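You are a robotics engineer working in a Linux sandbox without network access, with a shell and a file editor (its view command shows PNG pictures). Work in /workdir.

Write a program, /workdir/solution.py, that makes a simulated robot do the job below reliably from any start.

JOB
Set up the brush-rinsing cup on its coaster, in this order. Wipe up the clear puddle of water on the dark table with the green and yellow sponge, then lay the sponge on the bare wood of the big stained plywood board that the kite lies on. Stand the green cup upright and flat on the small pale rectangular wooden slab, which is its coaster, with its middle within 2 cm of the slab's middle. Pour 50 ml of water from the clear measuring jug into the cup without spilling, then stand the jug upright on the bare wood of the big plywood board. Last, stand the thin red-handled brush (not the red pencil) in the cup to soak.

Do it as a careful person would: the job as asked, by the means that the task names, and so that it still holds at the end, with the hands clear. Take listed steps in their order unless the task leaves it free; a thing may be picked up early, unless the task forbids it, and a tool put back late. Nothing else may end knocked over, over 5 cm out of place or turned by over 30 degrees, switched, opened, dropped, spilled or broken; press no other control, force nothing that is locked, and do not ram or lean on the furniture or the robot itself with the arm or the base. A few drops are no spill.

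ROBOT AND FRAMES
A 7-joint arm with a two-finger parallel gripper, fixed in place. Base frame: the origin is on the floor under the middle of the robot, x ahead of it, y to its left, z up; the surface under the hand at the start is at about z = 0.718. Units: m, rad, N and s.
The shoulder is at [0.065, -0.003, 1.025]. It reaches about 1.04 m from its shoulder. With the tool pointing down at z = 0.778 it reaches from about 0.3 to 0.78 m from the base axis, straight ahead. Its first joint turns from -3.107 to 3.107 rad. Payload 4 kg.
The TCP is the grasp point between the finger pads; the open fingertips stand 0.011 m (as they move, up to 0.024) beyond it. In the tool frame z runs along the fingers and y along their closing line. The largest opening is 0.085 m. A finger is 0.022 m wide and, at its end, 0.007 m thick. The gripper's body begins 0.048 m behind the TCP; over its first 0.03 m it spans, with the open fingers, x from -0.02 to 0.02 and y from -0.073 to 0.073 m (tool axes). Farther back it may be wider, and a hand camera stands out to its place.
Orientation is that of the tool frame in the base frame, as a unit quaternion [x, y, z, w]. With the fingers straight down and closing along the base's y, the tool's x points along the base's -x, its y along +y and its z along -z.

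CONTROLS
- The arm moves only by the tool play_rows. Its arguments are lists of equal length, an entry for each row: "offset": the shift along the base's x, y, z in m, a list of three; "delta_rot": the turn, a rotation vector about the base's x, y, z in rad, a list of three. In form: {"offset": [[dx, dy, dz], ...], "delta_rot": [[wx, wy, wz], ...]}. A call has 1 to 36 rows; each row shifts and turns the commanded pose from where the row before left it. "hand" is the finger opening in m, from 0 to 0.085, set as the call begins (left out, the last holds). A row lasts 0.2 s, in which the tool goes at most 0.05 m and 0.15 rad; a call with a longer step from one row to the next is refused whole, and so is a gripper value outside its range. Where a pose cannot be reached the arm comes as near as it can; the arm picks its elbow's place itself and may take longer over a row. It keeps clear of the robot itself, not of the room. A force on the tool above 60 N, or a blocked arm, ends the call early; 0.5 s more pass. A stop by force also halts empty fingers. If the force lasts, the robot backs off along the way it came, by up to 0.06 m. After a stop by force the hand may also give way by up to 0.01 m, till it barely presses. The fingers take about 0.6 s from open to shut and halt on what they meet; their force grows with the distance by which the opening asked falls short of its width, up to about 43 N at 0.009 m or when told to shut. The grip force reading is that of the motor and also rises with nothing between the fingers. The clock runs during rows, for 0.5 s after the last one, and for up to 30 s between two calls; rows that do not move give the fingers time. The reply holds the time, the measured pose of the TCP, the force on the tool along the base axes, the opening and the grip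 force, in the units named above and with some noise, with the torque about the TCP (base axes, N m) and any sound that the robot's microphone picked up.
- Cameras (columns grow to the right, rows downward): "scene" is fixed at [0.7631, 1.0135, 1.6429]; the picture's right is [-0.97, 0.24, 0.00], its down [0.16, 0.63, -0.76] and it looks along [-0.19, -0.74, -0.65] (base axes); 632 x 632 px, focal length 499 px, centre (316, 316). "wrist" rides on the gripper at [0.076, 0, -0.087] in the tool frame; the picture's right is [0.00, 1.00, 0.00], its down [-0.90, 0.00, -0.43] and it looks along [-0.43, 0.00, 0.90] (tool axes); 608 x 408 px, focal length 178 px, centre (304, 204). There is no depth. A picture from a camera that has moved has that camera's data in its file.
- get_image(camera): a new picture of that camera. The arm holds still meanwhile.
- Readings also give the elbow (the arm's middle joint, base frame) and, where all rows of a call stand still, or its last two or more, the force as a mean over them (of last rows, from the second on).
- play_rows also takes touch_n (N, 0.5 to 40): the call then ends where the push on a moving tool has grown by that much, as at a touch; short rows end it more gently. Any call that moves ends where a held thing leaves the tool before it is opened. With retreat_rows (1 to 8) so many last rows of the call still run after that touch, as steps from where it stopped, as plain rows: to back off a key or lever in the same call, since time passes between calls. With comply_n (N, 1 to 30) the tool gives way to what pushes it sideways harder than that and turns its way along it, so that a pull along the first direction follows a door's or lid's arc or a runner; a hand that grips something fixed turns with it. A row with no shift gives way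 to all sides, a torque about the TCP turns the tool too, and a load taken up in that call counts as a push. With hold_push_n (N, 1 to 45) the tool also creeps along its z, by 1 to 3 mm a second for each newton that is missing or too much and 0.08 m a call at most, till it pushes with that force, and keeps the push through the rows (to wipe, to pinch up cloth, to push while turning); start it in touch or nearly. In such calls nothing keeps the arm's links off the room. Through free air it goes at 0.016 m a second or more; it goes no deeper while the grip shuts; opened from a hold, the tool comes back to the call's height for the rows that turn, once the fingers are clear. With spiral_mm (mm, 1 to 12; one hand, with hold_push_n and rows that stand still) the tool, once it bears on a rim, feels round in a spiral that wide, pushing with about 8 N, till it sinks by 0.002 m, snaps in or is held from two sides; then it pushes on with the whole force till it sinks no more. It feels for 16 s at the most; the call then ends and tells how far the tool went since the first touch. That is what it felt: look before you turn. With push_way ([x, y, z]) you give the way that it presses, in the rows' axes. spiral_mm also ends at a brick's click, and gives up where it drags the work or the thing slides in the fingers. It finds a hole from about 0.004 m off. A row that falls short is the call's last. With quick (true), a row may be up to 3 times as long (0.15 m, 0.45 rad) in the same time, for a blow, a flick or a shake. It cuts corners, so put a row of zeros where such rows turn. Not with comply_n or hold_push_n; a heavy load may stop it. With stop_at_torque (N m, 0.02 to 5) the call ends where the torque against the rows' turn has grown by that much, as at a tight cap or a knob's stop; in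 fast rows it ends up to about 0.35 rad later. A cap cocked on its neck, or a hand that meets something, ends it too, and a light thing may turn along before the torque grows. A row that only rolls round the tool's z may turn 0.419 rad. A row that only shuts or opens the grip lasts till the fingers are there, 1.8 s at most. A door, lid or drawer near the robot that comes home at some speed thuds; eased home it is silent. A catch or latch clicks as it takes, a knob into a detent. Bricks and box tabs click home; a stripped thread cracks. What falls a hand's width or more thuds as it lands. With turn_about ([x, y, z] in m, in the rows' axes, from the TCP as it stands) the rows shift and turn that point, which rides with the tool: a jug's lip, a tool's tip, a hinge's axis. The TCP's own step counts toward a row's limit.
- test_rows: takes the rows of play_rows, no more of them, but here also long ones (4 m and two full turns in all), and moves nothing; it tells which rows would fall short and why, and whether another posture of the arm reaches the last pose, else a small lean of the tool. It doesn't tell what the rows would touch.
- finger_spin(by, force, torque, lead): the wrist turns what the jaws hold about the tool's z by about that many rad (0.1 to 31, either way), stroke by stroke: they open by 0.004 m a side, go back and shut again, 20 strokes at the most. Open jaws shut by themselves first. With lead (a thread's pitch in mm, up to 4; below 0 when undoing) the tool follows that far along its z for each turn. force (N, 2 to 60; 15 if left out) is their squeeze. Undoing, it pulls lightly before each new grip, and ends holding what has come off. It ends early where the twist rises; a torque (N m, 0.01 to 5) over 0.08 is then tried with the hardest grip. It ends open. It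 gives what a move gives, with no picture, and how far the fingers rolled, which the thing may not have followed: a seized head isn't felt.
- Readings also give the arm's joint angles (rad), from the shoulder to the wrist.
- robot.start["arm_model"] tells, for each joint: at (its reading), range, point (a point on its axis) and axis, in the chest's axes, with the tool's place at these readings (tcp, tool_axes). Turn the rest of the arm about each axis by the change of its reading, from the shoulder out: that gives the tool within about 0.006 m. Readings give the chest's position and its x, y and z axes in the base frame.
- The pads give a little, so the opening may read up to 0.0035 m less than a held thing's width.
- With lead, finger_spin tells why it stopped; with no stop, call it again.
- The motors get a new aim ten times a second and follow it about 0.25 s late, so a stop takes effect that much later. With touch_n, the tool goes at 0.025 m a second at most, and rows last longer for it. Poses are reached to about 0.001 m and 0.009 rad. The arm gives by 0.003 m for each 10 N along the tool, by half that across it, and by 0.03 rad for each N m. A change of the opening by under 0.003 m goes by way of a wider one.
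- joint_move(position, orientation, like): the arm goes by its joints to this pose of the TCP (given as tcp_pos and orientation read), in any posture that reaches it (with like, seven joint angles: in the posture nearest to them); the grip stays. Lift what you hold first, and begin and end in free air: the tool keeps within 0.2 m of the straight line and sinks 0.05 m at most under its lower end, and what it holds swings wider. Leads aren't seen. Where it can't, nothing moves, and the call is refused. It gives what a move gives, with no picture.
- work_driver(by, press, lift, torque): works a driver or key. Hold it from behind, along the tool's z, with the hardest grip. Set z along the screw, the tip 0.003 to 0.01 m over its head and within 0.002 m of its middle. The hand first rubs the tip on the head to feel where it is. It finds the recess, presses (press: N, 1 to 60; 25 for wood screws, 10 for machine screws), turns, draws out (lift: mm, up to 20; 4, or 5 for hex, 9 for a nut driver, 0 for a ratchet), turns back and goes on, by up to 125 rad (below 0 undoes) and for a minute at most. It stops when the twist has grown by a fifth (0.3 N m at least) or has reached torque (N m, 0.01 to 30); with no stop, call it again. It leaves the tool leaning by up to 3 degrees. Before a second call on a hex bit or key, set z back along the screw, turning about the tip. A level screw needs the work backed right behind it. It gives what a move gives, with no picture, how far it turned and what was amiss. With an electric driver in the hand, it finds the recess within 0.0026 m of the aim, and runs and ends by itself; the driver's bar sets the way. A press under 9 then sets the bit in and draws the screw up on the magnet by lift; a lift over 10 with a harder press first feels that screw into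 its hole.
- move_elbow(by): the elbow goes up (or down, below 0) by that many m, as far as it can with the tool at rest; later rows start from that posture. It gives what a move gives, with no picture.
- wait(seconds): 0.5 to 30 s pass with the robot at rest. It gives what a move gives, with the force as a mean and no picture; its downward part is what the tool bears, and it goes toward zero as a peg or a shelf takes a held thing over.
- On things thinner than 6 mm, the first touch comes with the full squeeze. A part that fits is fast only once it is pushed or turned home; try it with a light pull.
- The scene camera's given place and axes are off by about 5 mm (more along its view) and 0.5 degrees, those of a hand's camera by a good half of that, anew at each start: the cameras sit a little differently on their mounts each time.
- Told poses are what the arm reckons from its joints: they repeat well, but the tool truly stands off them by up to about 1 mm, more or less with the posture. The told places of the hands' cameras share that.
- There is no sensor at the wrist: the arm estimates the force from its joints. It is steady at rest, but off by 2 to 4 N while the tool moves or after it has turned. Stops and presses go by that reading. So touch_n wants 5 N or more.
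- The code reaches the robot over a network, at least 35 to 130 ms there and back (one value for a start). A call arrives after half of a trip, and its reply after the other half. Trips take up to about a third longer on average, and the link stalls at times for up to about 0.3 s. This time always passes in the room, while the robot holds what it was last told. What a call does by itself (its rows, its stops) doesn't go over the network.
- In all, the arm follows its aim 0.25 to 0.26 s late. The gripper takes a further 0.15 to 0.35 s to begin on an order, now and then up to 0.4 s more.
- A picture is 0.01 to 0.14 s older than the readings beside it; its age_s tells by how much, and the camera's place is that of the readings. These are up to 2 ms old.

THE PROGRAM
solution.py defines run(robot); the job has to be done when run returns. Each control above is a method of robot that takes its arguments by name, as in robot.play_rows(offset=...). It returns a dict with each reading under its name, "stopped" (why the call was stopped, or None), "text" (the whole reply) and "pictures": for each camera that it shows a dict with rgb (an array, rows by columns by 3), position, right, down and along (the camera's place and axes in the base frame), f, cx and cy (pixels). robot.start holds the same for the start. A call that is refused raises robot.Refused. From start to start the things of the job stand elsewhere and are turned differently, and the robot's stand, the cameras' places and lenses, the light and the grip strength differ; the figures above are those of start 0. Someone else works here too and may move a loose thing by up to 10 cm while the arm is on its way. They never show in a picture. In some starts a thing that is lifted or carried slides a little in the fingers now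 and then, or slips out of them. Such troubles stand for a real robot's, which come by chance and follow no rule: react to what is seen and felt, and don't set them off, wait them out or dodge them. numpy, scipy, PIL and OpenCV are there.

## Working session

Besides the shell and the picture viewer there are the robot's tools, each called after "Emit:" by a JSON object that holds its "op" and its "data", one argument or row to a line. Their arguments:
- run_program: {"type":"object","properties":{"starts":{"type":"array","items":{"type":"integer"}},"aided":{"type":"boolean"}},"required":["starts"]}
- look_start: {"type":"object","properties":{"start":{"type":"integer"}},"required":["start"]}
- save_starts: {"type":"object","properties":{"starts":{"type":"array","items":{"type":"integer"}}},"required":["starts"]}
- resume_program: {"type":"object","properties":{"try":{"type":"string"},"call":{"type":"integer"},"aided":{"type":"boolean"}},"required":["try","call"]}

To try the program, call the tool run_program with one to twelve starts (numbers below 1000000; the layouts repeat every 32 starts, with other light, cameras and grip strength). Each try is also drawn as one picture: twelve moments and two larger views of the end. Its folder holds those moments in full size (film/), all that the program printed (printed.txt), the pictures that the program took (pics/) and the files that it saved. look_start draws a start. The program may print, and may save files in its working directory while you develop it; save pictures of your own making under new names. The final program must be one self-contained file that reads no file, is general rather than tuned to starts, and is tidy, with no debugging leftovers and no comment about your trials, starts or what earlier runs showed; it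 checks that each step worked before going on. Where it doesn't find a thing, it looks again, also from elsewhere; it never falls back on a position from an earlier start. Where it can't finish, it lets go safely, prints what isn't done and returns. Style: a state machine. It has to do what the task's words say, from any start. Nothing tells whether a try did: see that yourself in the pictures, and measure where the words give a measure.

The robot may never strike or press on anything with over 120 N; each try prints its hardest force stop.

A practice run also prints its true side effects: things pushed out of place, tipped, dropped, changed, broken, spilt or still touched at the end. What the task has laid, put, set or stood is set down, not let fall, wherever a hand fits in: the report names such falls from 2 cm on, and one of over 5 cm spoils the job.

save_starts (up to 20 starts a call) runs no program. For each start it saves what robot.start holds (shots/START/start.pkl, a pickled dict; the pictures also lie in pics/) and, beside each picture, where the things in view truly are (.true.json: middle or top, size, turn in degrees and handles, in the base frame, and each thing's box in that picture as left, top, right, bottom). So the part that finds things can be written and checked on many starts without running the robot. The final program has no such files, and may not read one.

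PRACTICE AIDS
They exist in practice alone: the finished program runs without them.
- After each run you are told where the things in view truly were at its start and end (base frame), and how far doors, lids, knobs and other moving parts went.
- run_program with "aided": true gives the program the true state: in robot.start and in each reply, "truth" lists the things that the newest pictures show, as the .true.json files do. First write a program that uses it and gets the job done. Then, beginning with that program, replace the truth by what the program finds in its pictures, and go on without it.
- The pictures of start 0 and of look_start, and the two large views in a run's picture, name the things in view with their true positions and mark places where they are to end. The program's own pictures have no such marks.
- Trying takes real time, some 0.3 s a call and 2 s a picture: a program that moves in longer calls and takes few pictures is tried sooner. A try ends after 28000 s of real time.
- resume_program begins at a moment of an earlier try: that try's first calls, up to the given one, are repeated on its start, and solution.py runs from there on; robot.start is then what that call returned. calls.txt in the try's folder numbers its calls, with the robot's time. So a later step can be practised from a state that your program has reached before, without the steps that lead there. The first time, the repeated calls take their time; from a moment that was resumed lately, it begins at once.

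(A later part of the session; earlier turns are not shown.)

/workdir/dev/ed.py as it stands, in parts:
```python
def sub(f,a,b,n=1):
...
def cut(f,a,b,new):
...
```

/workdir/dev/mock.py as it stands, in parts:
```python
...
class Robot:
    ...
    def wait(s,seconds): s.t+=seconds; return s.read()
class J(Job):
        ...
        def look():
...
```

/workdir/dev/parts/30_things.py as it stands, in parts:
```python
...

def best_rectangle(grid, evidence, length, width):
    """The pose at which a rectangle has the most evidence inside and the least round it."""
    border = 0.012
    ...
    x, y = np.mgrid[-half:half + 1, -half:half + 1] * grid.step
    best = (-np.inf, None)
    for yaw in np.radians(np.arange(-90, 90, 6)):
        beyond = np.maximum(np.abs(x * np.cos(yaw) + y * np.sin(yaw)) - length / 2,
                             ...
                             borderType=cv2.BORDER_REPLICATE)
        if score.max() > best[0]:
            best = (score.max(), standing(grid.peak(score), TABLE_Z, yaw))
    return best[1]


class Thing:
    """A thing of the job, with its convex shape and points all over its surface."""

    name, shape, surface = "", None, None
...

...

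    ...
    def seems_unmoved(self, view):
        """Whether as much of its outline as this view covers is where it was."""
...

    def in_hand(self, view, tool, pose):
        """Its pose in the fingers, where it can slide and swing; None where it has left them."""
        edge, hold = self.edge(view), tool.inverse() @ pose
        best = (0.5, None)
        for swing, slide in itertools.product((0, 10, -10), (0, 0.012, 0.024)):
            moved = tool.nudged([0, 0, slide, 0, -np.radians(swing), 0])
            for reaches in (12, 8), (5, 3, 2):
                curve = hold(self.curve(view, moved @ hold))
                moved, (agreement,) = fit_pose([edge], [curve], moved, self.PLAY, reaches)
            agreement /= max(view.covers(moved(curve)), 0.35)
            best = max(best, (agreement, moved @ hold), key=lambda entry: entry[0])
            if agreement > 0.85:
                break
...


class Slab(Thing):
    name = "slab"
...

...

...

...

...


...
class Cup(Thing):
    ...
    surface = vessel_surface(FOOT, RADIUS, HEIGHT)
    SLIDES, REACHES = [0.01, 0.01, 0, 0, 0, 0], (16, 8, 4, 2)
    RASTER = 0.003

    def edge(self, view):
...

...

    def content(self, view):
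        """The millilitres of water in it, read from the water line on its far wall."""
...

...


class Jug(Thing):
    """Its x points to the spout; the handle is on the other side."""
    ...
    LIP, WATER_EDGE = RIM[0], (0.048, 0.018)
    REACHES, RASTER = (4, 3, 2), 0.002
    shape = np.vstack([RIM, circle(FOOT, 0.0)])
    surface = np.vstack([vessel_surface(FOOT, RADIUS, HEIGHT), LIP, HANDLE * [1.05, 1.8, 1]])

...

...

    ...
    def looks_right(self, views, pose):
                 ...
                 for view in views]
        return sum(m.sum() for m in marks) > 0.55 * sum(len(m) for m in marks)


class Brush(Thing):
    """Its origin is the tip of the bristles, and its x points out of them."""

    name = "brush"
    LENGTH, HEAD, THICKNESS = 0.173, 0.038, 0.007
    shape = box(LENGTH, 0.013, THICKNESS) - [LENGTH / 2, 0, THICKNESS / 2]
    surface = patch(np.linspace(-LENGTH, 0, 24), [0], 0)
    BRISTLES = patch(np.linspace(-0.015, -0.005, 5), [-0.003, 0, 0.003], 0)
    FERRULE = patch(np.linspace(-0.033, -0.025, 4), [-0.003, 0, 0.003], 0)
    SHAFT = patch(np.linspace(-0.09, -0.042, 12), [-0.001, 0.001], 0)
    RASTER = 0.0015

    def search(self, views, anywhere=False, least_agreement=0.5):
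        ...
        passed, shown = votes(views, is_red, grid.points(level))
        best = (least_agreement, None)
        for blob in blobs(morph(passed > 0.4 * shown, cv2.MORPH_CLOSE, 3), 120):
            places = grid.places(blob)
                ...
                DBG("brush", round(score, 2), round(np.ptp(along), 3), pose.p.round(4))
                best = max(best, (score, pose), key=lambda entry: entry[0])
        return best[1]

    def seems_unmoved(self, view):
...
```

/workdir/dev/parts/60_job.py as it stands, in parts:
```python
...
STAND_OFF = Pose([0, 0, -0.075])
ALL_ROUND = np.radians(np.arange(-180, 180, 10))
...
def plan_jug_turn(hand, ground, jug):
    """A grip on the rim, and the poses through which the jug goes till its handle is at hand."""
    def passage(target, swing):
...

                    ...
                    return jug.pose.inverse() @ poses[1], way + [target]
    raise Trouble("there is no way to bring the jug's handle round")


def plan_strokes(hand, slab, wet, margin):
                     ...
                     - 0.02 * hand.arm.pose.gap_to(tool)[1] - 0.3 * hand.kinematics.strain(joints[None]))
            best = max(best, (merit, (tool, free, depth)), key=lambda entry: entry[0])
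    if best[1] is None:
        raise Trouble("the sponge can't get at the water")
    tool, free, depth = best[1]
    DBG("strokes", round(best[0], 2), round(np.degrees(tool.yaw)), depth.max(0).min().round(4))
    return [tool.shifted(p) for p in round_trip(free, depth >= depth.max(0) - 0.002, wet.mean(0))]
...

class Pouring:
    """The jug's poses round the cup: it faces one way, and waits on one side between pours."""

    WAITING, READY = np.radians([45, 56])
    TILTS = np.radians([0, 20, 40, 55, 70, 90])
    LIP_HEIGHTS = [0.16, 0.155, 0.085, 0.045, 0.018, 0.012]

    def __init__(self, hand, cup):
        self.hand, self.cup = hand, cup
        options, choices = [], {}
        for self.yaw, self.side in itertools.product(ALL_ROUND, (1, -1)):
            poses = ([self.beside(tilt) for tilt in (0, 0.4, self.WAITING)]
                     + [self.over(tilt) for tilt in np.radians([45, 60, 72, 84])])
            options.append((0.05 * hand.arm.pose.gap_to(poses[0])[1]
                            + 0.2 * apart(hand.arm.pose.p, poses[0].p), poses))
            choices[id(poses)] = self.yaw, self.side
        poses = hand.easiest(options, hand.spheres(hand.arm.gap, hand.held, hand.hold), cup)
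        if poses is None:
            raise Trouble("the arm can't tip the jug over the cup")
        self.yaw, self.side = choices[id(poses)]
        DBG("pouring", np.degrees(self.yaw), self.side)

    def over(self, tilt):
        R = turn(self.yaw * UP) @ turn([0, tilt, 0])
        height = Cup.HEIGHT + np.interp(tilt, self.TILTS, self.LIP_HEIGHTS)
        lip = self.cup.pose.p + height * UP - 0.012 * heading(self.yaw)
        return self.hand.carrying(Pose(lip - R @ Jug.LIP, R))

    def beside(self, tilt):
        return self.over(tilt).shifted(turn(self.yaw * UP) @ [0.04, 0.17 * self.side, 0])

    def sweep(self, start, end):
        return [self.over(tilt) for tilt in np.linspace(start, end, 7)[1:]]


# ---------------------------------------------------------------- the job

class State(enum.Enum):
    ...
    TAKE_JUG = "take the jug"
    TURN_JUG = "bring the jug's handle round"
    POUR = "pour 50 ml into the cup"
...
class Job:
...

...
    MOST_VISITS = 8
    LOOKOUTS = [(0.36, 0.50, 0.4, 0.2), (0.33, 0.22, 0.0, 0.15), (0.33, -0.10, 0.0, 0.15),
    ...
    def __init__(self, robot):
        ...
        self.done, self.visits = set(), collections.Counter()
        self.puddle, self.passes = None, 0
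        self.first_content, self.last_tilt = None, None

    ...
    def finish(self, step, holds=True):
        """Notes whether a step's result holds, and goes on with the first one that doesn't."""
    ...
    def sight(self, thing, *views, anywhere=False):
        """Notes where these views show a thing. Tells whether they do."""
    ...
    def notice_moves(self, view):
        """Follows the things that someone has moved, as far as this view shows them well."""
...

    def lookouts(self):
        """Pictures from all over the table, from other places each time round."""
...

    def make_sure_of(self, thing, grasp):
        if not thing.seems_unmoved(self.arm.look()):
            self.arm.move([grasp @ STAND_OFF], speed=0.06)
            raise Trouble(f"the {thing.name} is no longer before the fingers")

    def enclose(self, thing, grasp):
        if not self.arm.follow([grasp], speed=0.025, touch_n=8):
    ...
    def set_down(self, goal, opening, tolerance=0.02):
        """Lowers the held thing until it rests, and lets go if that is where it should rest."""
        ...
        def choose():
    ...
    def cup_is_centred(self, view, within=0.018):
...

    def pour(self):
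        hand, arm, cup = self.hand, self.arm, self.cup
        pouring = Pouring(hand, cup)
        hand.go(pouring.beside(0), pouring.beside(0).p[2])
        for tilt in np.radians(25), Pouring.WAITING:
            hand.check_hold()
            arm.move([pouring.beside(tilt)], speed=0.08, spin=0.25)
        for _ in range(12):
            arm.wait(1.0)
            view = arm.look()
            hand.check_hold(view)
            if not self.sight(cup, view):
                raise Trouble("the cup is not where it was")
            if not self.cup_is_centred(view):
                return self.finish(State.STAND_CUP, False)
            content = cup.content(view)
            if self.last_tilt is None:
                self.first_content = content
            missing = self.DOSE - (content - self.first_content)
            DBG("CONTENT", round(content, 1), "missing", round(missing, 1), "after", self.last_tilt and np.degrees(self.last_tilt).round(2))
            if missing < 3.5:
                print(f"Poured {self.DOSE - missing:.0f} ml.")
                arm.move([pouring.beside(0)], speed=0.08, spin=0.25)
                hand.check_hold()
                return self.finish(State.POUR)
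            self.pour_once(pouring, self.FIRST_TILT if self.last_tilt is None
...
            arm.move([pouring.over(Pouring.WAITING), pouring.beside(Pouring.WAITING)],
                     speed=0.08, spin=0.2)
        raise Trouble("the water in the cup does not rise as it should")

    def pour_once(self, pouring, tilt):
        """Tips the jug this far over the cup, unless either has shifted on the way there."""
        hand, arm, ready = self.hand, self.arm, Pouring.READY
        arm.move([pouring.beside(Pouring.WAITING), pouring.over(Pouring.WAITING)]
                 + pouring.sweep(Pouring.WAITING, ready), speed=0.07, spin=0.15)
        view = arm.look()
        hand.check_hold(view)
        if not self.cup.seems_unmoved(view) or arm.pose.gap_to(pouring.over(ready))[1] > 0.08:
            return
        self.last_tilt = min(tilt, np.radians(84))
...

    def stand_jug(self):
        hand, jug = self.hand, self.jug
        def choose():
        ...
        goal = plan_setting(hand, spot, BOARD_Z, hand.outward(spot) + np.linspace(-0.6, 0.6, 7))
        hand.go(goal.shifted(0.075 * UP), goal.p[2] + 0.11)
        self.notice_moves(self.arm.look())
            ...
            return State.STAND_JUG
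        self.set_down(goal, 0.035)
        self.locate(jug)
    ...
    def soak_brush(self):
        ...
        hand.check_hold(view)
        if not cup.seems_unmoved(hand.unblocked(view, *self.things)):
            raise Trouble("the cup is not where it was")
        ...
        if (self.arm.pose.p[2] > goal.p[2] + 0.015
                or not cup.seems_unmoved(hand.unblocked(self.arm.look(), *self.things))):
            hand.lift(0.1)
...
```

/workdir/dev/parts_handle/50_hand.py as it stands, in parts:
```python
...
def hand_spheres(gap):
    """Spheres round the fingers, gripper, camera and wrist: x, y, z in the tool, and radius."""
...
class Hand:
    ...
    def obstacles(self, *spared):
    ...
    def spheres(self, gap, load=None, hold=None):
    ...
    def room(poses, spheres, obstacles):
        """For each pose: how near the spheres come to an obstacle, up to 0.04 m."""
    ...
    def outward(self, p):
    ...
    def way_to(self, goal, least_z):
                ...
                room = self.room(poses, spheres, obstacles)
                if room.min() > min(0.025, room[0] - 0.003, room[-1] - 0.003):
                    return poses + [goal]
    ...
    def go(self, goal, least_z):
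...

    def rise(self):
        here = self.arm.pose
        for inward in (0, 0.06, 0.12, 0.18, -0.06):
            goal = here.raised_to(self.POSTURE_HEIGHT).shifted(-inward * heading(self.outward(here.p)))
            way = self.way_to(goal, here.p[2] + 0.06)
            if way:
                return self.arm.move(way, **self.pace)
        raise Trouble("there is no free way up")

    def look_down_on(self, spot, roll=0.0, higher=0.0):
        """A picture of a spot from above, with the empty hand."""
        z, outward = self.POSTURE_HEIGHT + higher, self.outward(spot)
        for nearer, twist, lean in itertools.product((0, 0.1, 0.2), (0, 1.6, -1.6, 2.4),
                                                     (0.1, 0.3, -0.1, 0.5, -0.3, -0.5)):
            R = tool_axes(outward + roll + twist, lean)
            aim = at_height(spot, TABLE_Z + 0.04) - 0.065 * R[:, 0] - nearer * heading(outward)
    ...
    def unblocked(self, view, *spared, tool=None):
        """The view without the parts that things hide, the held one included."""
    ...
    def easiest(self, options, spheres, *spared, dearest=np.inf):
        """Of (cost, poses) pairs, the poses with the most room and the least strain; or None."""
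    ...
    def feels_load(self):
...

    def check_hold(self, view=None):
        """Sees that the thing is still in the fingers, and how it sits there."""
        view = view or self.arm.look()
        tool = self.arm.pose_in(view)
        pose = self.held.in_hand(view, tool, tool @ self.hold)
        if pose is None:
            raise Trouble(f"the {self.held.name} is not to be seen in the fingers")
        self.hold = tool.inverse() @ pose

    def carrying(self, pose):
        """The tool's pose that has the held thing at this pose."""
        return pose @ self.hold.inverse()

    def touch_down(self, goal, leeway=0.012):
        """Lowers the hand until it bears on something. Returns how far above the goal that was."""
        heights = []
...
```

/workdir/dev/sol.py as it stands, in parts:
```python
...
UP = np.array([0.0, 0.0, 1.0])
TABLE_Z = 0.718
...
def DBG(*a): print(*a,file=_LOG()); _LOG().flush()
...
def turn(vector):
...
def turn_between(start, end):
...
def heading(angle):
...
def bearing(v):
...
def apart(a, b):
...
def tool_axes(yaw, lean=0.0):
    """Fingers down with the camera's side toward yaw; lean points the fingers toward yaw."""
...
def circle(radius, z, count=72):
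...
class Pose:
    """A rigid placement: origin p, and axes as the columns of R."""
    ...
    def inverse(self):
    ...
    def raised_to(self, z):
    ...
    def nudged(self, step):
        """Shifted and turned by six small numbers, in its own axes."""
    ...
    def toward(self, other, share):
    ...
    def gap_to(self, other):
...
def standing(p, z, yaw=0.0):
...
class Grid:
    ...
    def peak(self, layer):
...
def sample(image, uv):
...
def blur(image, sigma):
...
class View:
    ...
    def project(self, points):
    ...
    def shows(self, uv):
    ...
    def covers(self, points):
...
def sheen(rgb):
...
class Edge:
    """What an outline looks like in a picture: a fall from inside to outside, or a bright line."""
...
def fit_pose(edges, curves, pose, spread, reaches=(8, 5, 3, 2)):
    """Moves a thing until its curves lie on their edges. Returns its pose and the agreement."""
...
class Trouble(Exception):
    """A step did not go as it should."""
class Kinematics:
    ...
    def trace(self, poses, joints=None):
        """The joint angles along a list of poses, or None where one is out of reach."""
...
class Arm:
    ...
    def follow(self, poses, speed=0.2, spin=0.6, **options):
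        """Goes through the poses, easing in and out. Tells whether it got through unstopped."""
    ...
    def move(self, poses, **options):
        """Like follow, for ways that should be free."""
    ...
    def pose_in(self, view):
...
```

```bash
cd /workdir/dev; cat > e1.py <<'E'
from ed import *
T='30_things.py'; J='60_job.py'; H='50_hand.py'
cut(T,'    def in_hand(self, view, tool, pose):\n        """Its pose in the fingers','class Slab','''    def in_hand(self, view, tool, pose):
        """Its pose in the fingers, given the one expected; None where it has left them."""
        raise NotImplementedError


''')
sub(T,'    def content(self, view):','''    def in_hand(self, view, tool, pose):
        """It can slide and swing between the pads, so its outline is sought from several starts."""
        edge, hold, fits = self.edge(view), tool.inverse() @ pose, []
        for swing, slide in itertools.product((0, 0.17, -0.17), (0, 0.012, 0.024)):
            moved = tool.nudged([0, 0, slide, 0, swing, 0])
            for reaches in (12, 8), (5, 3, 2):
                curve = hold(self.curve(view, moved @ hold))
                moved, (agreement,) = fit_pose([edge], [curve], moved, self.PLAY, reaches)
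            fits.append((agreement / max(view.covers(moved(curve)), 0.35), moved @ hold))
        return best_of(fits, 0.45)

    def content(self, view):''')
sub(T,'''(16, 8, 4, 2)
''','''(16, 8, 4, 2)
    PLAY = [0.004, 0.001, 0.004, 0.005, 0.2, 0.005]
''')
sub(T,'''    REACHES, RASTER = (4, 3, 2), 0.002
''','''    REACHES, RASTER = (4, 3, 2), 0.002
    PLAY = [0.001, 0.0002, 0.001, 0.002, 0.015, 0.015]
''')
sub(T,'''0.55 * sum(len(m) for m in marks)
''','''0.55 * sum(len(m) for m in marks)

    def in_hand(self, view, tool, pose):
        """Of several fits of its rim and foot, the one that lies on the brightest lines counts."""
        layer, hold, fits = sheen(view.rgb), tool.inverse() @ pose, []
        lines = np.clip((blur(layer, 1.2) - blur(layer, 3)) / 0.03, -0.3, 1) * view.open
        edges = [Edge(view, layer, 0.01, line=True)] * 2
        rings = [hold(self.RIM * [0.985, 0.985, 1]), hold(circle(self.FOOT - 0.001, 0.003, 40))]
        for swing, slide in itertools.product((0, 0.09, -0.09), np.arange(0, 0.028, 0.006)):
            moved, _ = fit_pose(edges, rings, tool.nudged([0, 0, slide, 0, swing, 0]), self.PLAY,
                                (12, 12, 8, 5, 3, 2))
            uv = view.project(moved(np.vstack(rings)))
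            fits.append((sample(lines, uv).sum() / (view.shows(uv).sum() + 1), moved @ hold))
        return best_of(fits, 0.36)
''')
sub(T,'''def best_rectangle(''','''def best_of(scored, least=-np.inf):
    """Of (score, item) pairs, the item with the highest score; None if none is above the least."""
    DBG("best of", [round(float(s), 2) for s in sorted(s for s, _ in scored)[-1:]]) if least > 0 else None
    return max([(least, None), *scored], key=lambda pair: pair[0])[1]


def best_rectangle(''')
cut(T,'    best = (-np.inf, None)\n    for yaw in np.radians(np.arange(-90','    for yaw in np.radians(np.arange(-90','    scored = []\n')
cut(T,'        if score.max() > best[0]:','\n\nclass Thing','''        scored.append((score.max(), standing(grid.peak(score), TABLE_Z, yaw)))
    return best_of(scored)
''')
sub(T,'        best = (least_agreement, None)\n','        scored = []\n')
sub(T,'''                best = max(best, (score, pose), key=lambda entry: entry[0])
        return best[1]
''','''                scored.append((score, pose))
        return best_of(scored, least_agreement)
''')
sub(J,'''    best = (-np.inf, None)
    for yaw in ALL_ROUND:''','''    scored = []
    for yaw in ALL_ROUND:''')
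sub(J,'''            best = max(best, (merit, (tool, free, depth)), key=lambda entry: entry[0])
    if best[1] is None:''','''            scored.append((merit, (tool, free, depth)))
    if not scored:''')
sub(J,'tool, free, depth = best[1]','tool, free, depth = best_of(scored)')
sub(J,'DBG("strokes", round(best[0], 2), ','DBG("strokes", ')
cut(H,'    def check_hold','    def carrying','''    def check_hold(self, view=None):
        """Sees that the thing is still in the fingers. Tells whether it has shifted there."""
        view = view or self.arm.look()
        tool, shape = self.arm.pose_in(view), self.held.shape
        pose = self.held.in_hand(view, tool, tool @ self.hold)
        if pose is None or not self.feels_load():
            raise Trouble(f"the {self.held.name} is not safe in the fingers")
        hold = tool.inverse() @ pose
        shifted = np.linalg.norm(hold(shape) - self.hold(shape), axis=1).max() > 0.005
        DBG(self.held.name, "in hand", ((hold @ self.hold.inverse()).p * 1e3).round(1).tolist(), np.degrees(turn_between(self.hold.R, hold.R)).round(1).tolist(), "SHIFTED" * int(shifted))
        if shifted:
            self.hold = hold
        return shifted

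''')
cut(H,'    def rise(self):','    def look_down_on','''    def rise(self):
        """Takes the empty hand straight up, or slantwise where that is not free or out of reach."""
        def merit(way):
            return (self.room(way, hand_spheres(self.arm.gap), self.obstacles()).min() > 0.002,
                    self.kinematics.trace(way, self.arm.joints) is not None)

        here, ways = self.arm.pose, []
        upright = tool_axes(bearing(np.cross(UP, here.R[:, 1])))
        for inward, R in itertools.product((0, 0.05, 0.1, 0.2, -0.05), (here.R, upright)):
            goal = Pose(here.p - inward * heading(self.outward(here.p)), R)
            ways.append([here.toward(goal.raised_to(self.POSTURE_HEIGHT), share)
                         for share in np.linspace(0.15, 1, 7)])
        self.arm.follow(max(ways, key=merit), speed=0.12)

''')
sub(H,'if room.min() > min(0.025, room[0]','if room.min() > min(0.03, room[0]')
cut(J,'class Pouring:','# ---------------------------------------------------------------- the job','''class Pouring:
    """The jug's poses at the cup, from upright to pouring, on the side that suits the arm."""

    RESTING, READY, STEEPEST = np.radians([22, 58, 86])
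    TILTS = np.radians([0, 22, 40, 55, 70, 90])
    LIP_SETBACKS = [0.07, 0.04, 0.02, 0.009, 0.006, 0.006]
    LIP_HEIGHTS = [0.125, 0.135, 0.08, 0.042, 0.02, 0.014]

    def __init__(self, hand, cup):
        self.hand, self.cup = hand, cup
        options = []
        for self.yaw in ALL_ROUND:
            poses = [self.at(tilt) for tilt in np.linspace(0, self.STEEPEST, 7)]
            options.append((0.05 * hand.arm.pose.gap_to(poses[0])[1]
                            + 0.2 * apart(hand.arm.pose.p, poses[0].p), poses))
        poses = hand.easiest(options, hand.spheres(hand.arm.gap, hand.held, hand.hold), cup)
        if poses is None:
            raise Trouble("the arm can't tip the jug over the cup")
        self.yaw = (poses[0] @ hand.hold).yaw
        DBG("pouring", np.degrees(self.yaw).round())

    def at(self, tilt):
        R = turn(self.yaw * UP) @ turn([0, tilt, 0])
        lip = (self.cup.pose.p + (Cup.HEIGHT + np.interp(tilt, self.TILTS, self.LIP_HEIGHTS)) * UP
               - np.interp(tilt, self.TILTS, self.LIP_SETBACKS) * heading(self.yaw))
        return self.hand.carrying(Pose(lip - R @ Jug.LIP, R))

    def tip_to(self, tilt, spin=0.22):
        arm = self.hand.arm
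        tilts = np.linspace((arm.pose @ self.hand.hold).tilt, tilt, 9)[1:]
        arm.move([self.at(step) for step in tilts], speed=0.07, spin=spin)


''')
cut(J,'    def pour(self):','    def stand_jug','''    def pour(self):
        """Tips the jug a little further each time, and reads the cup's level in between."""
        hand, cup = self.hand, self.cup
        pouring = Pouring(hand, cup)
        hand.go(pouring.at(0), pouring.at(0).p[2])
        hand.check_hold()
        for count in range(14):
            pouring.tip_to(Pouring.RESTING)
            self.arm.wait(1.0)
            view = self.arm.look()
            if (hand.check_hold(view) or count == 0) and self.last_tilt:
                self.last_tilt -= self.TILT_DOUBT
            if not self.sight(cup, view):
                raise Trouble("the cup is not where it was")
            if not self.cup_is_centred(view):
                return self.finish(State.STAND_CUP, False)
            content = cup.content(view)
            if self.last_tilt is None:
                self.first_content = content
            missing = self.DOSE - (content - self.first_content)
            DBG("CONTENT", round(content, 1), "missing", round(missing, 1), "after", self.last_tilt and np.degrees(self.last_tilt).round(2))
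            if missing < 3:
                print(f"Poured {self.DOSE - missing:.0f} ml.")
                return self.finish(State.POUR)
            self.pour_once(pouring, self.FIRST_TILT if self.last_tilt is None
                           else self.last_tilt + min(missing, 25) / self.ML_PER_RAD)
        raise Trouble("the water in the cup does not rise as it should")

    def pour_once(self, pouring, tilt):
        """Tips the jug this far and back, unless the cup has been moved from under its lip."""
        pouring.tip_to(Pouring.READY)
        if not self.has_moved(self.cup, self.arm.look()):
            self.last_tilt = min(tilt, Pouring.STEEPEST)
            try:
                pouring.tip_to(self.last_tilt, spin=0.06)
                self.arm.wait(3.0)
            finally:
                pouring.tip_to(Pouring.READY, spin=0.12)
            self.arm.wait(1.0)

''')
sub(J,'''            if missing < 3:
                print(f"Poured {self.DOSE - missing:.0f} ml.")
''','''            if missing < 3:
                print(f"Poured {self.DOSE - missing:.0f} ml.")
                pouring.tip_to(0)
''')
sub(J,'''    DOSE, FIRST_TILT, ML_PER_RAD = 50.0, np.radians(70), np.degrees(14.0)
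''','''    DOSE, ML_PER_RAD = 50.0, np.degrees(15.0)
    FIRST_TILT, TILT_DOUBT = np.radians([70, 1.5])
''')
cut(J,'    def make_sure_of','    def enclose','''    def make_sure_of(self, thing, grasp):
        if self.has_moved(thing, self.arm.look()):
            self.arm.move([grasp @ STAND_OFF], speed=0.06)
            raise Trouble(f"the {thing.name} is no longer before the fingers")

''')
sub(J,'    def lookouts(self):','''    def has_moved(self, thing, view):
        """Whether a last look casts doubt on a thing's place. No place is doubted twice."""
        if thing.seems_unmoved(view) or apart(thing.pose.p, self.doubted_place) < 0.004:
            return False
        self.doubted_place = thing.pose.p
        return True

    def lookouts(self):''')
sub(J,'        self.puddle, self.passes = None, 0\n','        self.puddle, self.passes, self.doubted_place = None, 0, np.zeros(3)\n')
sub(J,'if not cup.seems_unmoved(hand.unblocked(view, *self.things)):','if self.has_moved(cup, hand.unblocked(view, *self.things)):')
sub(J,'or not cup.seems_unmoved(hand.unblocked(self.arm.look(), *self.things))):','or self.has_moved(cup, hand.unblocked(self.arm.look(), *self.things))):')
cut(J,'        hand.go(goal.shifted(0.075 * UP), goal.p[2] + 0.11)','        self.set_down(goal, 0.035)','''        hand.go(goal.shifted(0.035 * UP), goal.p[2] + 0.07)
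        view = self.arm.look()
        self.notice_moves(view)
        if hand.check_hold(view) or apart(choose(), spot) > 0.015:
            return State.STAND_JUG
''')
sub(J,'''"bring the jug's handle round"''','''"bring the jug within easy reach"''')
sub(J,'''there is no way to bring the jug's handle round''','there is no way to turn the jug')
sub(J,'''till its handle is at hand."""''','''till it is easy to take."""''')
E
python e1.py; sh build.sh; sed -n '/== TAKE_BRUSH/,/== SOAK/p' ../runs/013_start2/log.txt | grep "pic\|^brush\|==" | tr '\n' ';' | sed 's/  */ /g' | cut -c1-1500; python mock.py "[(s,0) for s in range(32)]"
```

```text
== TAKE_BRUSH 292.3; pic 48; pic 49;brush 0.93 0.136 [ 0.4939 -0.0592 0.7215];brush 0.0 0.136 [0.3814 0.12 0.7215]; pic 50;brush 0.07 0.132 [ 0.4976 -0.0569 0.7215];brush 0.0 0.132 [0.3854 0.1187 0.7215]; pic 51;brush 0.4 0.135 [ 0.4974 -0.0575 0.7215];brush 0.0 0.135 [0.3838 0.1206 0.7215];brush 0.47 0.136 [ 0.4976 -0.0579 0.7215];brush 0.0 0.136 [0.3838 0.1205 0.7215]; pic 52;brush 0.0 0.13 [ 0.4973 -0.0561 0.7215];brush 0.0 0.13 [0.386 0.1176 0.7215];brush 0.0 0.132 [ 0.4974 -0.0566 0.7215];brush 0.0 0.132 [0.3857 0.1183 0.7215]; pic 53;brush 0.0 0.134 [0.7416 0.7363 0.7215];brush 0.07 0.134 [0.5318 0.7432 0.7215]; pic 54;== RECOVER 320.5;== TAKE_BRUSH 321.8; pic 55;brush 0.0 0.135 [ 0.4986 -0.0572 0.7215];brush 0.0 0.135 [0.3843 0.1205 0.7215]; pic 56;brush 0.07 0.133 [ 0.4979 -0.0571 0.7215];brush 0.0 0.133 [0.3857 0.1189 0.7215];brush 0.07 0.133 [ 0.4979 -0.0571 0.7215];brush 0.0 0.133 [0.3857 0.1189 0.7215]; pic 57;brush 1.0 0.132 [ 0.4979 -0.0566 0.7215];brush 0.0 0.132 [0.3857 0.1189 0.7215];brush 1.0 0.132 [ 0.4979 -0.0566 0.7215];brush 0.0 0.132 [0.3857 0.1189 0.7215]; pic 58;brush 1.0 0.137 [ 0.4992 -0.0584 0.7215];brush 0.0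 0.137 [0.384 0.1202 0.7215]; pic 59;brush unmoved 1.0 0.0; pic 60;brush unmoved 1.0 0.0; pic 61;brush in hand 0.0015 0.96 74;== SOAK_BRUSH 347.4;
32 runs; longest 12 turn 5 shift 4
```

```bash
cd /workdir/dev; sh build.sh; cp sol.py ../solution.py; wc -l parts/*; cat parts/00_head.py parts/05_const.py parts/07_dbg.py parts/10_geometry.py parts/20_camera.py
```

```text
   19 parts/00_head.py
   13 parts/05_const.py
   20 parts/07_dbg.py
   91 parts/10_geometry.py
  210 parts/20_camera.py
   76 parts/22_edges.py
  463 parts/30_things.py
  203 parts/40_arm.py
  226 parts/50_hand.py
  694 parts/60_job.py
 2015 total
"""Wipes up the puddle and sets up the brush-rinsing cup on its coaster."""

import collections
import contextlib
import copy
import enum
import itertools

import cv2
import numpy as np
from scipy import ndimage, optimize
from scipy.sparse import csgraph
from scipy.spatial import cKDTree
from scipy.spatial.transform import Rotation

UP = np.array([0.0, 0.0, 1.0])
TABLE_Z = 0.718
BOARD_Z = TABLE_Z + 0.002


AREA_LOW, AREA_HIGH = (0.12, -0.52), (0.92, 0.92)
TABLE_COLOUR = np.array([98.0, 78.0, 59.0])

WIDEST = 0.085
PAD_CORNER = np.array([-0.011, 0.0, 0.024])
MOUNT_SPREAD = [0.003, 0.003, 0.004, 0.006, 0.006, 0.006]
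FINGER_OUTLINE_OPEN = np.array([[0.26, 0.08], [0.50, 0.08], [0.78, 0.38], [1.15, 0.40],
                                [1.85, 1.10], [1.85, 1.30], [0.00, 1.30], [0.00, 0.60],
                                [0.40, 0.62], [0.26, 0.36]])
FINGER_OUTLINE_SHUT = np.array([[0.00, 0.02], [0.14, 0.02], [0.26, 0.22], [0.60, 0.33],
                                [1.60, 1.00], [1.85, 1.30], [0.00, 1.30], [0.00, 0.60],
                                [0.00, 0.62], [0.00, 0.36]])
def DBG(*a): print(*a,file=_LOG()); _LOG().flush()
_PICS=[]; _F=[]; _N=[0]
def _LOG():
    if not _F: _F.append(open('log.txt','w'))
    return _F[0]
_print=print
def _print2(*a,**k):
    _print(*a,**k)
    if 'file' not in k: DBG('PRINT',*a)
def DBG_PIC(arm):
    import json
    _N[0]+=1
    _PICS.append(dict(gap=arm.gap,mount=list(arm.mount),gains=[float(x) for x in arm.gains],p=list(arm.pose.p),R=arm.pose.R.tolist(),t=arm.reading['t'])); json.dump(_PICS,open('picmeta.json','w'))
    DBG('   pic',len(_PICS)-1)
def DBG_READING(arm,opt):
    l=arm.reading; _N[0]+=1
    extra={k:v for k,v in l.items() if k not in ('t','tcp_pos','contact_force','ft_torque','finger_gap','finger_force','joint angles','stopped','text','pictures','truth','arm_model','elbow','chest position','chest axes','orientation',"joints allow a turn about the tool's z of",'mean force')}
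    DBG('     .',_N[0],l['t'],l['tcp_pos'],'F',l['contact_force'],'g',l['finger_gap'],l['finger_force'],'q',np.round(l['joint angles'],1).tolist(),opt or '',str(extra).replace("the force on the tool changed by as much as was asked; the commanded pose now lies on the row's line, as far along as the tool go",'touch')[:250] if extra else '')
if __name__!='sol': print=_print2
else: DBG=print

# ---------------------------------------------------------------- geometry

def unit(v):
    v = np.asarray(v, float)
    return v / np.linalg.norm(v, axis=-1, keepdims=True)


def turn(vector):
    return Rotation.from_rotvec(vector).as_matrix()


def turn_between(start, end):
    return Rotation.from_matrix(end @ start.T).as_rotvec()


def wrap(angle):
    return (angle + np.pi) % (2 * np.pi) - np.pi


def heading(angle):
    return np.array([np.cos(angle), np.sin(angle), 0.0])


def bearing(v):
    return float(np.arctan2(v[1], v[0]))


def at_height(p, z):
    return np.array([p[0], p[1], z], float)


def apart(a, b):
    return float(np.hypot(a[0] - b[0], a[1] - b[1]))


def tool_axes(yaw, lean=0.0):
    """Fingers down with the camera's side toward yaw; lean points the fingers toward yaw."""
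    return turn(yaw * UP) @ np.diag([1.0, -1.0, -1.0]) @ turn([0, lean, 0])


def circle(radius, z, count=72):
    a = np.linspace(0, 2 * np.pi, count, endpoint=False)
    return np.c_[radius * np.cos(a), radius * np.sin(a), np.full(count, z)]


class Pose:
    """A rigid placement: origin p, and axes as the columns of R."""

    def __init__(self, p, R=None):
        self.p = np.array(p, float)
        self.R = np.eye(3) if R is None else np.array(R, float)

    def __matmul__(self, other):
        return Pose(self.p + self.R @ other.p, self.R @ other.R)

    def __call__(self, points):
        return np.asarray(points, float) @ self.R.T + self.p

    def inverse(self):
        return Pose(-self.R.T @ self.p, self.R.T)

    def shifted(self, by):
        return Pose(self.p + by, self.R)

    def raised_to(self, z):
        return Pose(at_height(self.p, z), self.R)

    def nudged(self, step):
        """Shifted and turned by six small numbers, in its own axes."""
        return self @ Pose(step[:3], turn(step[3:]))

    def toward(self, other, share):
        return Pose(self.p + share * (other.p - self.p),
                    turn(share * turn_between(self.R, other.R)) @ self.R)

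    def gap_to(self, other):
        return np.linalg.norm(other.p - self.p), np.linalg.norm(turn_between(self.R, other.R))

    @property
    def yaw(self):
        return bearing(self.R[:, 0])

    @property
    def tilt(self):
        return float(np.arccos(np.clip(self.R[2, 2], -1, 1)))


def standing(p, z, yaw=0.0):
    return Pose(at_height(p, z), turn(yaw * UP))


# ---------------------------------------------------------------- pictures

class Grid:
    """A level raster in the base frame; rows run along x, columns along y."""

    def __init__(self, low, high, step):
        self.low, self.step = np.array(low[:2], float), step
        self.x, self.y = np.meshgrid(np.arange(low[0], high[0], step),
                                     np.arange(low[1], high[1], step), indexing="ij")

    @classmethod
    def around(cls, p, half, step):
        return cls(np.asarray(p[:2]) - half, np.asarray(p[:2]) + half, step)

    def points(self, z):
        return np.dstack([self.x, self.y, np.full_like(self.x, z)])

    def places(self, mask):
        return np.c_[self.x[mask], self.y[mask]]

    def peak(self, layer):
        cell = np.unravel_index(np.argmax(layer), layer.shape)
        return np.array([self.x[cell], self.y[cell]])

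    def inside(self, polygon):
        corners = np.round((polygon - self.low)[:, ::-1] / self.step).astype(np.int32)
        return cv2.fillPoly(np.zeros(self.x.shape, np.uint8), [corners], 1) > 0

    def distance_to(self, p):
        return np.hypot(self.x - p[0], self.y - p[1])

    def read(self, layer, points, outside=0.0):
        cells = (np.asarray(points)[..., :2] - self.low) / self.step
        return ndimage.map_coordinates(layer.astype(np.float32), np.moveaxis(cells, -1, 0),
                                       order=1, cval=outside)


def sample(image, uv):
    uv = np.asarray(uv, np.float32)
    flat = uv.reshape(-1, uv.shape[-2], 2)
    out = cv2.remap(image, flat, None, cv2.INTER_LINEAR, borderMode=cv2.BORDER_CONSTANT)
    return out.reshape(uv.shape[:-1] + image.shape[2:])


def blur(image, sigma):
    return cv2.GaussianBlur(image.astype(np.float32), (0, 0), sigma)


def disc(radius):
    size = 2 * int(round(radius)) + 1
    return cv2.getStructuringElement(cv2.MORPH_ELLIPSE, (size, size))


def morph(mask, operation, radius):
    return cv2.morphologyEx(mask.astype(np.uint8), operation, disc(radius)) > 0


def blobs(mask, least):
    labels, count = ndimage.label(mask)
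    sizes = np.bincount(labels.ravel())
    return [labels == i for i in np.argsort(-sizes) if i and sizes[i] >= least]


class View:
    """One picture with the place of its camera."""

    def __init__(self, picture, mount=None, gains=1.0, gap=None):
        self.rgb = (np.asarray(picture["rgb"]) * gains).astype(np.float32)
        axes = np.c_[picture["right"], picture["down"], picture["along"]]
        self.told = Pose(picture["position"], Rotation.from_matrix(axes).as_matrix())
        self.pose = self.told if mount is None else self.told.nudged(mount)
        self.f = float(picture["f"])
        self.centre = np.array([picture["cx"], picture["cy"]]) - 0.5
        self.open = np.zeros(self.rgb.shape[:2], np.float32)
        self.open[2:-2, 2:-2] = 1
        if gap is not None:
            self.hide_fingers(gap)

    def hide_fingers(self, gap):
        share = np.clip(gap / WIDEST, 0, 1)
        outline = share * FINGER_OUTLINE_OPEN + (1 - share) * FINGER_OUTLINE_SHUT
        for side in (-1, 1):
            corners = outline * [side, 1] * self.f + self.centre
            cv2.fillPoly(self.open, [np.round(corners).astype(np.int32)], 0)

    def without(self, *bodies):
        """The same view, but blind where these convex bodies are in the way."""
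        view = copy.copy(self)
        view.open = self.open.copy()
        for points in bodies:
            hull = cv2.convexHull(np.round(self.project(points)).astype(np.int32))
            cv2.fillPoly(view.open, [hull], 0)
            cv2.polylines(view.open, [hull], True, 0, 5)
        return view

    def project(self, points):
        local = (np.asarray(points, float) - self.pose.p) @ self.pose.R
        nearest = 0.02 * np.abs(local[..., :2]).max(-1, keepdims=True) + 1e-6
        return self.f * local[..., :2] / np.maximum(local[..., 2:], nearest) + self.centre

    def rays(self, uv):
        xy = (np.asarray(uv, float) - self.centre) / self.f
        return unit(np.concatenate([xy, np.ones_like(xy[..., :1])], -1) @ self.pose.R.T)

    def on_level(self, uv, z):
        """The points at height z that these pixels show."""
        rays = self.rays(uv)
        return self.pose.p + rays * (z - self.pose.p[2]) / np.minimum(rays[..., 2:], -1e-6)

    def shows(self, uv):
        return sample(self.open, uv) > 0.99

    def colours(self, points):
        """What the picture shows at these points, and which of them it covers."""
        uv = self.project(points)
        return sample(self.rgb, uv), self.shows(uv)

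    def covers(self, points):
        return float(self.shows(self.project(points)).mean())


def brightness(rgb):
    return np.log(rgb.mean(-1) + 20)


def greenness(rgb):
    return np.log((rgb[..., 1] + 8) / (rgb[..., 0] + 8))


def paleness(rgb):
    """Rises where clear plastic or water veils the brown wood, whatever the light."""
    return np.log((rgb[..., 2] + 8) / (rgb[..., 0] + 8))


def sheen(rgb):
    return np.log(rgb[..., 2] + 20) - 0.5 * np.log(rgb[..., 0] + 20)


def pale_lines(view):
    layer = paleness(view.rgb)
    return np.clip(blur(layer, 0.7) - blur(layer, 1.6), -0.03, 0.03) * view.open


def tealness(rgb):
    return (rgb[..., 1] + rgb[..., 2]) / 2 - rgb[..., 0]


def redness(rgb):
    return rgb[..., 0] - 1.25 * rgb[..., 1]


def sponginess(rgb):
    """High for both the green and the yellow of the sponge."""
    return 2 * greenness(rgb) - paleness(rgb)


def is_teal(rgb):
    return (greenness(rgb) > 0.25) & (paleness(rgb) > greenness(rgb) - 0.15) & (rgb[..., 1] > 35)


def is_sponge(rgb):
    return (sponginess(rgb) > 0.5) & (paleness(rgb) < greenness(rgb) - 0.2) & (rgb[..., 1] > 35)


def is_red(rgb):
    return (greenness(rgb) < -0.48) & (rgb[..., 0] > 70)


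def is_pale_wood(rgb):
    return (rgb.mean(-1) > 115) & (paleness(rgb) < -0.22) & (np.abs(greenness(rgb) + 0.13) < 0.13)


def is_plywood(rgb):
    return (rgb.mean(-1) > 105) & (paleness(rgb) < -0.17) & (np.abs(greenness(rgb) + 0.1) < 0.1)


def is_table(rgb):
    return ((np.abs(brightness(rgb) - brightness(TABLE_COLOUR) + 0.1) < 0.4)
            & (np.abs(paleness(rgb) - paleness(TABLE_COLOUR)) < 0.14)
            & (np.abs(greenness(rgb) - greenness(TABLE_COLOUR) + 0.01) < 0.075))


def is_veiled(rgb):
    return (np.abs(paleness(rgb) + 0.13) < 0.19) & (np.abs(sponginess(rgb)) < 0.15)


def votes(views, test, points):
    """For each point: in how many views its colour passes the test, and how many show it."""
    passed, shown = 0, 0
    for view in views:
        rgb, seen = view.colours(points)
        passed, shown = passed + (test(rgb) & seen), shown + seen
    return passed, shown


def share_of(views, test, points):
    passed, shown = votes(views, test, points)
    return passed.sum() / max(shown.sum(), 1)


def colour_gains(views):
    """Factors that take the light's strength and cast out of the pictures."""
    grid = Grid(AREA_LOW, AREA_HIGH, 0.005)
    rgb = np.vstack([rgb[seen] for rgb, seen in (v.colours(grid.points(TABLE_Z)) for v in views)])
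    gains = TABLE_COLOUR.mean() / np.median(rgb.mean(-1))
    for _ in range(3):
        gains = TABLE_COLOUR / np.median(rgb[is_table(rgb * gains)], 0)
    return gains
```

```bash
cd /workdir/dev; cat parts/22_edges.py; cat common.py; cat lg.sh lc.sh mkexp.py
```

```text
def silhouette(view, pose, shape, count=90):
    """Points of a convex shape, spread evenly round its outline in this view."""
    uv = view.project(pose(shape))
    order = cv2.convexHull(uv.astype(np.float32), returnPoints=False).ravel()
    order = np.r_[order, order[0]]
    run = np.r_[0, np.cumsum(np.linalg.norm(np.diff(uv[order], axis=0), axis=1))]
    marks = np.linspace(0, run[-1], count, endpoint=False)
    return np.transpose([np.interp(marks, run, column) for column in shape[order].T])


class Edge:
    """What an outline looks like in a picture: a fall from inside to outside, or a bright line."""

    STEP = 0.25

    def __init__(self, view, layer, contrast, line=False, usable=True):
        self.view, self.layer, self.contrast = view, layer.astype(np.float32), contrast
        self.line, self.usable = line, usable

    def response(self, uv, normal, reach):
        """Offsets along the normals, and how strong the edge is there (1 is just enough)."""
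        offsets = np.arange(-reach - 5, reach + 5.01, self.STEP)
        spots = uv[:, None] + offsets[:, None] * normal[:, None]
        along = (normal[:, ::-1] * [1, -1])[:, None]
        profile = np.mean([sample(self.layer, spots + k * along) for k in range(-2, 3)], 0)
        order = 2 if self.line else 1
        sigma = (1.0 if self.line else 0.8) / self.STEP
        strength = -ndimage.gaussian_filter1d(profile - profile.mean(1, keepdims=True), sigma,
                                              axis=1, order=order) / self.STEP ** order
        strength *= ndimage.minimum_filter1d(self.view.shows(spots), 21, axis=1)
        inner = np.abs(offsets) <= reach
        return offsets[inner], strength[:, inner] / self.contrast

    def find(self, uv, reach):
        """Where the edge runs near a closed curve: pixels, normals, and which of them count."""
        tangent = unit(np.roll(uv, -1, 0) - np.roll(uv, 1, 0) + 1e-9)
        normal = np.c_[tangent[:, 1], -tangent[:, 0]]
        normal *= np.sign(np.sum(normal * (uv - uv.mean(0))))
        offsets, strength = self.response(uv, normal, reach)
        best = np.argmax(strength * (1 - 0.4 * (offsets / reach) ** 2), 1)
        best, rows = np.clip(best, 1, len(offsets) - 2), np.arange(len(uv))
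        left, peak, right = (strength[rows, best + k] for k in (-1, 0, 1))
        fine = np.clip((right - left) / np.maximum(2 * (2 * peak - left - right), 1e-6), -2, 2)
        found = uv + (offsets[best] + fine * self.STEP)[:, None] * normal
        return found, normal, (peak > 1) & self.usable


def fit_outlines(edges, pixels, spread, reaches=(8, 5, 3, 2)):
    """Finds the step from a guess that lays its outlines on their edges.

    pixels(step) gives a closed curve for each edge; spread tells how far off each number may be.
    Returns the step and, for each edge, the share of its points that agree.
    """
    scale = np.diag(spread)[:, np.nonzero(spread)[0]]
    values = np.zeros(scale.shape[1])
    for reach in reaches:
        targets = [edge.find(uv, reach) for edge, uv in zip(edges, pixels(scale @ values))]

        def offsets(v):
            return [np.sum((uv - found) * normal, 1) * counts
                    for uv, (found, normal, counts) in zip(pixels(scale @ v), targets)]

        values = optimize.least_squares(lambda v: np.concatenate(offsets(v) + [0.3 * v]), values,
                                        loss="cauchy", f_scale=0.2 * reach, max_nfev=20).x
    agreement = [np.mean((np.abs(e) < 1.0) & t[2]) for e, t in zip(offsets(values), targets)]
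    return scale @ values, np.array(agreement)


def fit_pose(edges, curves, pose, spread, reaches=(8, 5, 3, 2)):
    """Moves a thing until its curves lie on their edges. Returns its pose and the agreement."""
    step, agreement = fit_outlines(
        edges, lambda s: [e.view.project(pose.nudged(s)(c)) for e, c in zip(edges, curves)],
        spread, reaches)
    return pose.nudged(step), agreement

import pickle, json, numpy as np, cv2
def load(s):
    d=pickle.load(open(f'/workdir/shots/{s}/start.pkl','rb'))
    t={}
    for c in ('wrist','scene'):
        for th in json.load(open(f'/workdir/shots/{s}/pics/000_{c}.true.json'))['things']:
            t.setdefault(th['name'],th)
    return d,t
def save(n,im): cv2.imwrite('/workdir/dev/'+n,im[...,::-1] if im.ndim==3 else im)
def tile(ims,nc):
    ims=list(ims)
    while len(ims)%nc: ims.append(np.zeros_like(ims[0]))
    return np.vstack([np.hstack(ims[i:i+nc]) for i in range(0,len(ims),nc)])
import glob,os
def pics(run,cam=None):
    out=[]
    d=rundir(run)
    for f in sorted(glob.glob(d+'/pics/*.png')):
        if cam and cam not in os.path.basename(f): continue
        p=json.load(open(f[:-4]+'.json'))
        for k in ('position','right','down','along'): p[k]=np.array(p[k])
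        p['rgb']=cv2.imread(f)[...,::-1].copy(); p['name']=os.path.basename(f)[:-4]
        out.append(p)
    return out
def views(run):
    import sol
    d=rundir(run)
    meta=json.load(open(d+'/picmeta.json')); P=pics(run); P=P[len(P)-len(meta):]
    m=np.array(meta[-1]['mount']); out=[]
    for p,x in zip(P,meta):
        v=sol.View(p,m,np.array(meta[-1].get('gains',1.0)),x['gap']) if 'wrist' in p['name'] else sol.View(p)
        v.tool=sol.Pose(x['p'],x['R']); v.gap=x['gap']; v.wrist='wrist' in p['name']; out.append(v)
    return out
def lab(im,t):
    im=np.ascontiguousarray(np.clip(im,0,255).astype(np.uint8)); cv2.putText(im,str(t),(3,16),0,0.55,(255,255,0),2); return im
def sheet(run,idx,nc=3,sc=1.0,crop=None):
    V=views(run); ims=[]
    for i in idx:
        im=V[i].rgb
        if im.shape[0]!=408: im=cv2.copyMakeBorder(cv2.resize(im,(408,408)),0,0,100,100,0)
        if crop: im=im[crop[1]:crop[3],crop[0]:crop[2]]
        ims.append(lab(cv2.resize(im,None,fx=sc,fy=sc,interpolation=cv2.INTER_CUBIC if sc>1 else cv2.INTER_AREA),i))
    save('a.png',tile(ims,nc))
def overlay(v,outs,size=440,pad=12,t=''):
    uv=np.vstack([o[0] for o in outs]); lo=np.maximum(uv.min(0)-pad,0); hi=np.minimum(uv.max(0)+pad,v.rgb.shape[1::-1]); s=size/(hi-lo).max()
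    im=cv2.warpAffine(v.rgb,np.array([[s,0,-s*lo[0]],[0,s,-s*lo[1]]]),(size,size),flags=cv2.INTER_CUBIC); im=lab(im*1.25,t)
    for o,c in zip(outs,[(255,0,0),(255,255,0),(255,0,255),(0,0,255)]*3):
        for p in (o[0] if len(o)<3 else o[0][o[2]]): cv2.circle(im,tuple(np.round((p-lo)*s*16).astype(int).tolist()),14,c,-1,cv2.LINE_AA,4)
    return im

def rundir(run):
    return f'/workdir/runs/{run[0]:03d}_start{run[1]}' if isinstance(run,tuple) else glob.glob(f'/workdir/runs/{run:03d}_*')[0]
S7=[0,3,5,7,9,13,15,17,23,26,28]
def setup(s,run=7):
    import sol
    d,t=load(s); P=pics((run,s),'wrist'); g=sol.colour_gains([sol.View(p,gap=.085) for p in P]); V=[sol.View(p,None,g,0.085) for p in P]
    slab=sol.Slab(); cup=sol.Cup(slab); D=sol.DBG; sol.DBG=lambda *a:0
    for th in (slab,cup): th.pose=th.search(V)
    sol.fit_mount(V,[slab,cup])
    for th in (slab,cup): th.pose=th.search(V)
    sol.DBG=D
    return V,t,slab,cup
def ov(v,pts,size=300,pad=15,t=''): return overlay(v,[(v.project(p),0) for p in pts],size,pad,t)
#!/bin/sh
# lg.sh run start : short log
grep -v "^slab (\|^cup (\|^jug (\|^sponge (\|^brush [0-9]\|^     \.\|^easiest\|^level\|^jug in hand\|^cup under\|^cup off" /workdir/runs/$(printf %03d $1)_start$2/log.txt | tr '\n' ';' | sed 's/;== /\n/g; s/  */ /g; s/np.float64//g' | cut -c1-${3:-1500}; echo
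#!/bin/sh
# lc.sh run start from to
sed -n "/$3/,/$4/p" /workdir/runs/$(printf %03d $1)_start$2/log.txt | sed 's/np.float64//g; s/q \[[^]]*\]//; s/  */ /g' | cut -c1-${5:-150}
"""mkexp.py run start body.py : solution.py = sol.py + a resumed Job + body"""
import sys,json,numpy as np
from common import *
r,s=int(sys.argv[1]),int(sys.argv[2])
d=pickle.load(open(f'/workdir/shots/{s}/start.pkl','rb')); m=json.load(open(rundir((r,s))+'/picmeta.json'))[-1]
def L(x): return {k:L(v) for k,v in x.items()} if isinstance(x,dict) else np.asarray(x).tolist()
open('/workdir/solution.py','w').write(open('sol.py').read()+f'''
def resumed(robot):
    pic=robot.get_image(camera="wrist"); w=robot.wait(seconds=0.5)
    robot.start.update(w); robot.start['pictures']=pic['pictures']; robot.start['arm_model']={L(d['arm_model'])}
    j=Job(robot); j.arm.mount=np.array({m['mount']}); j.arm.gains=np.array({m['gains']}); return j
'''+open(sys.argv[3]).read())
```

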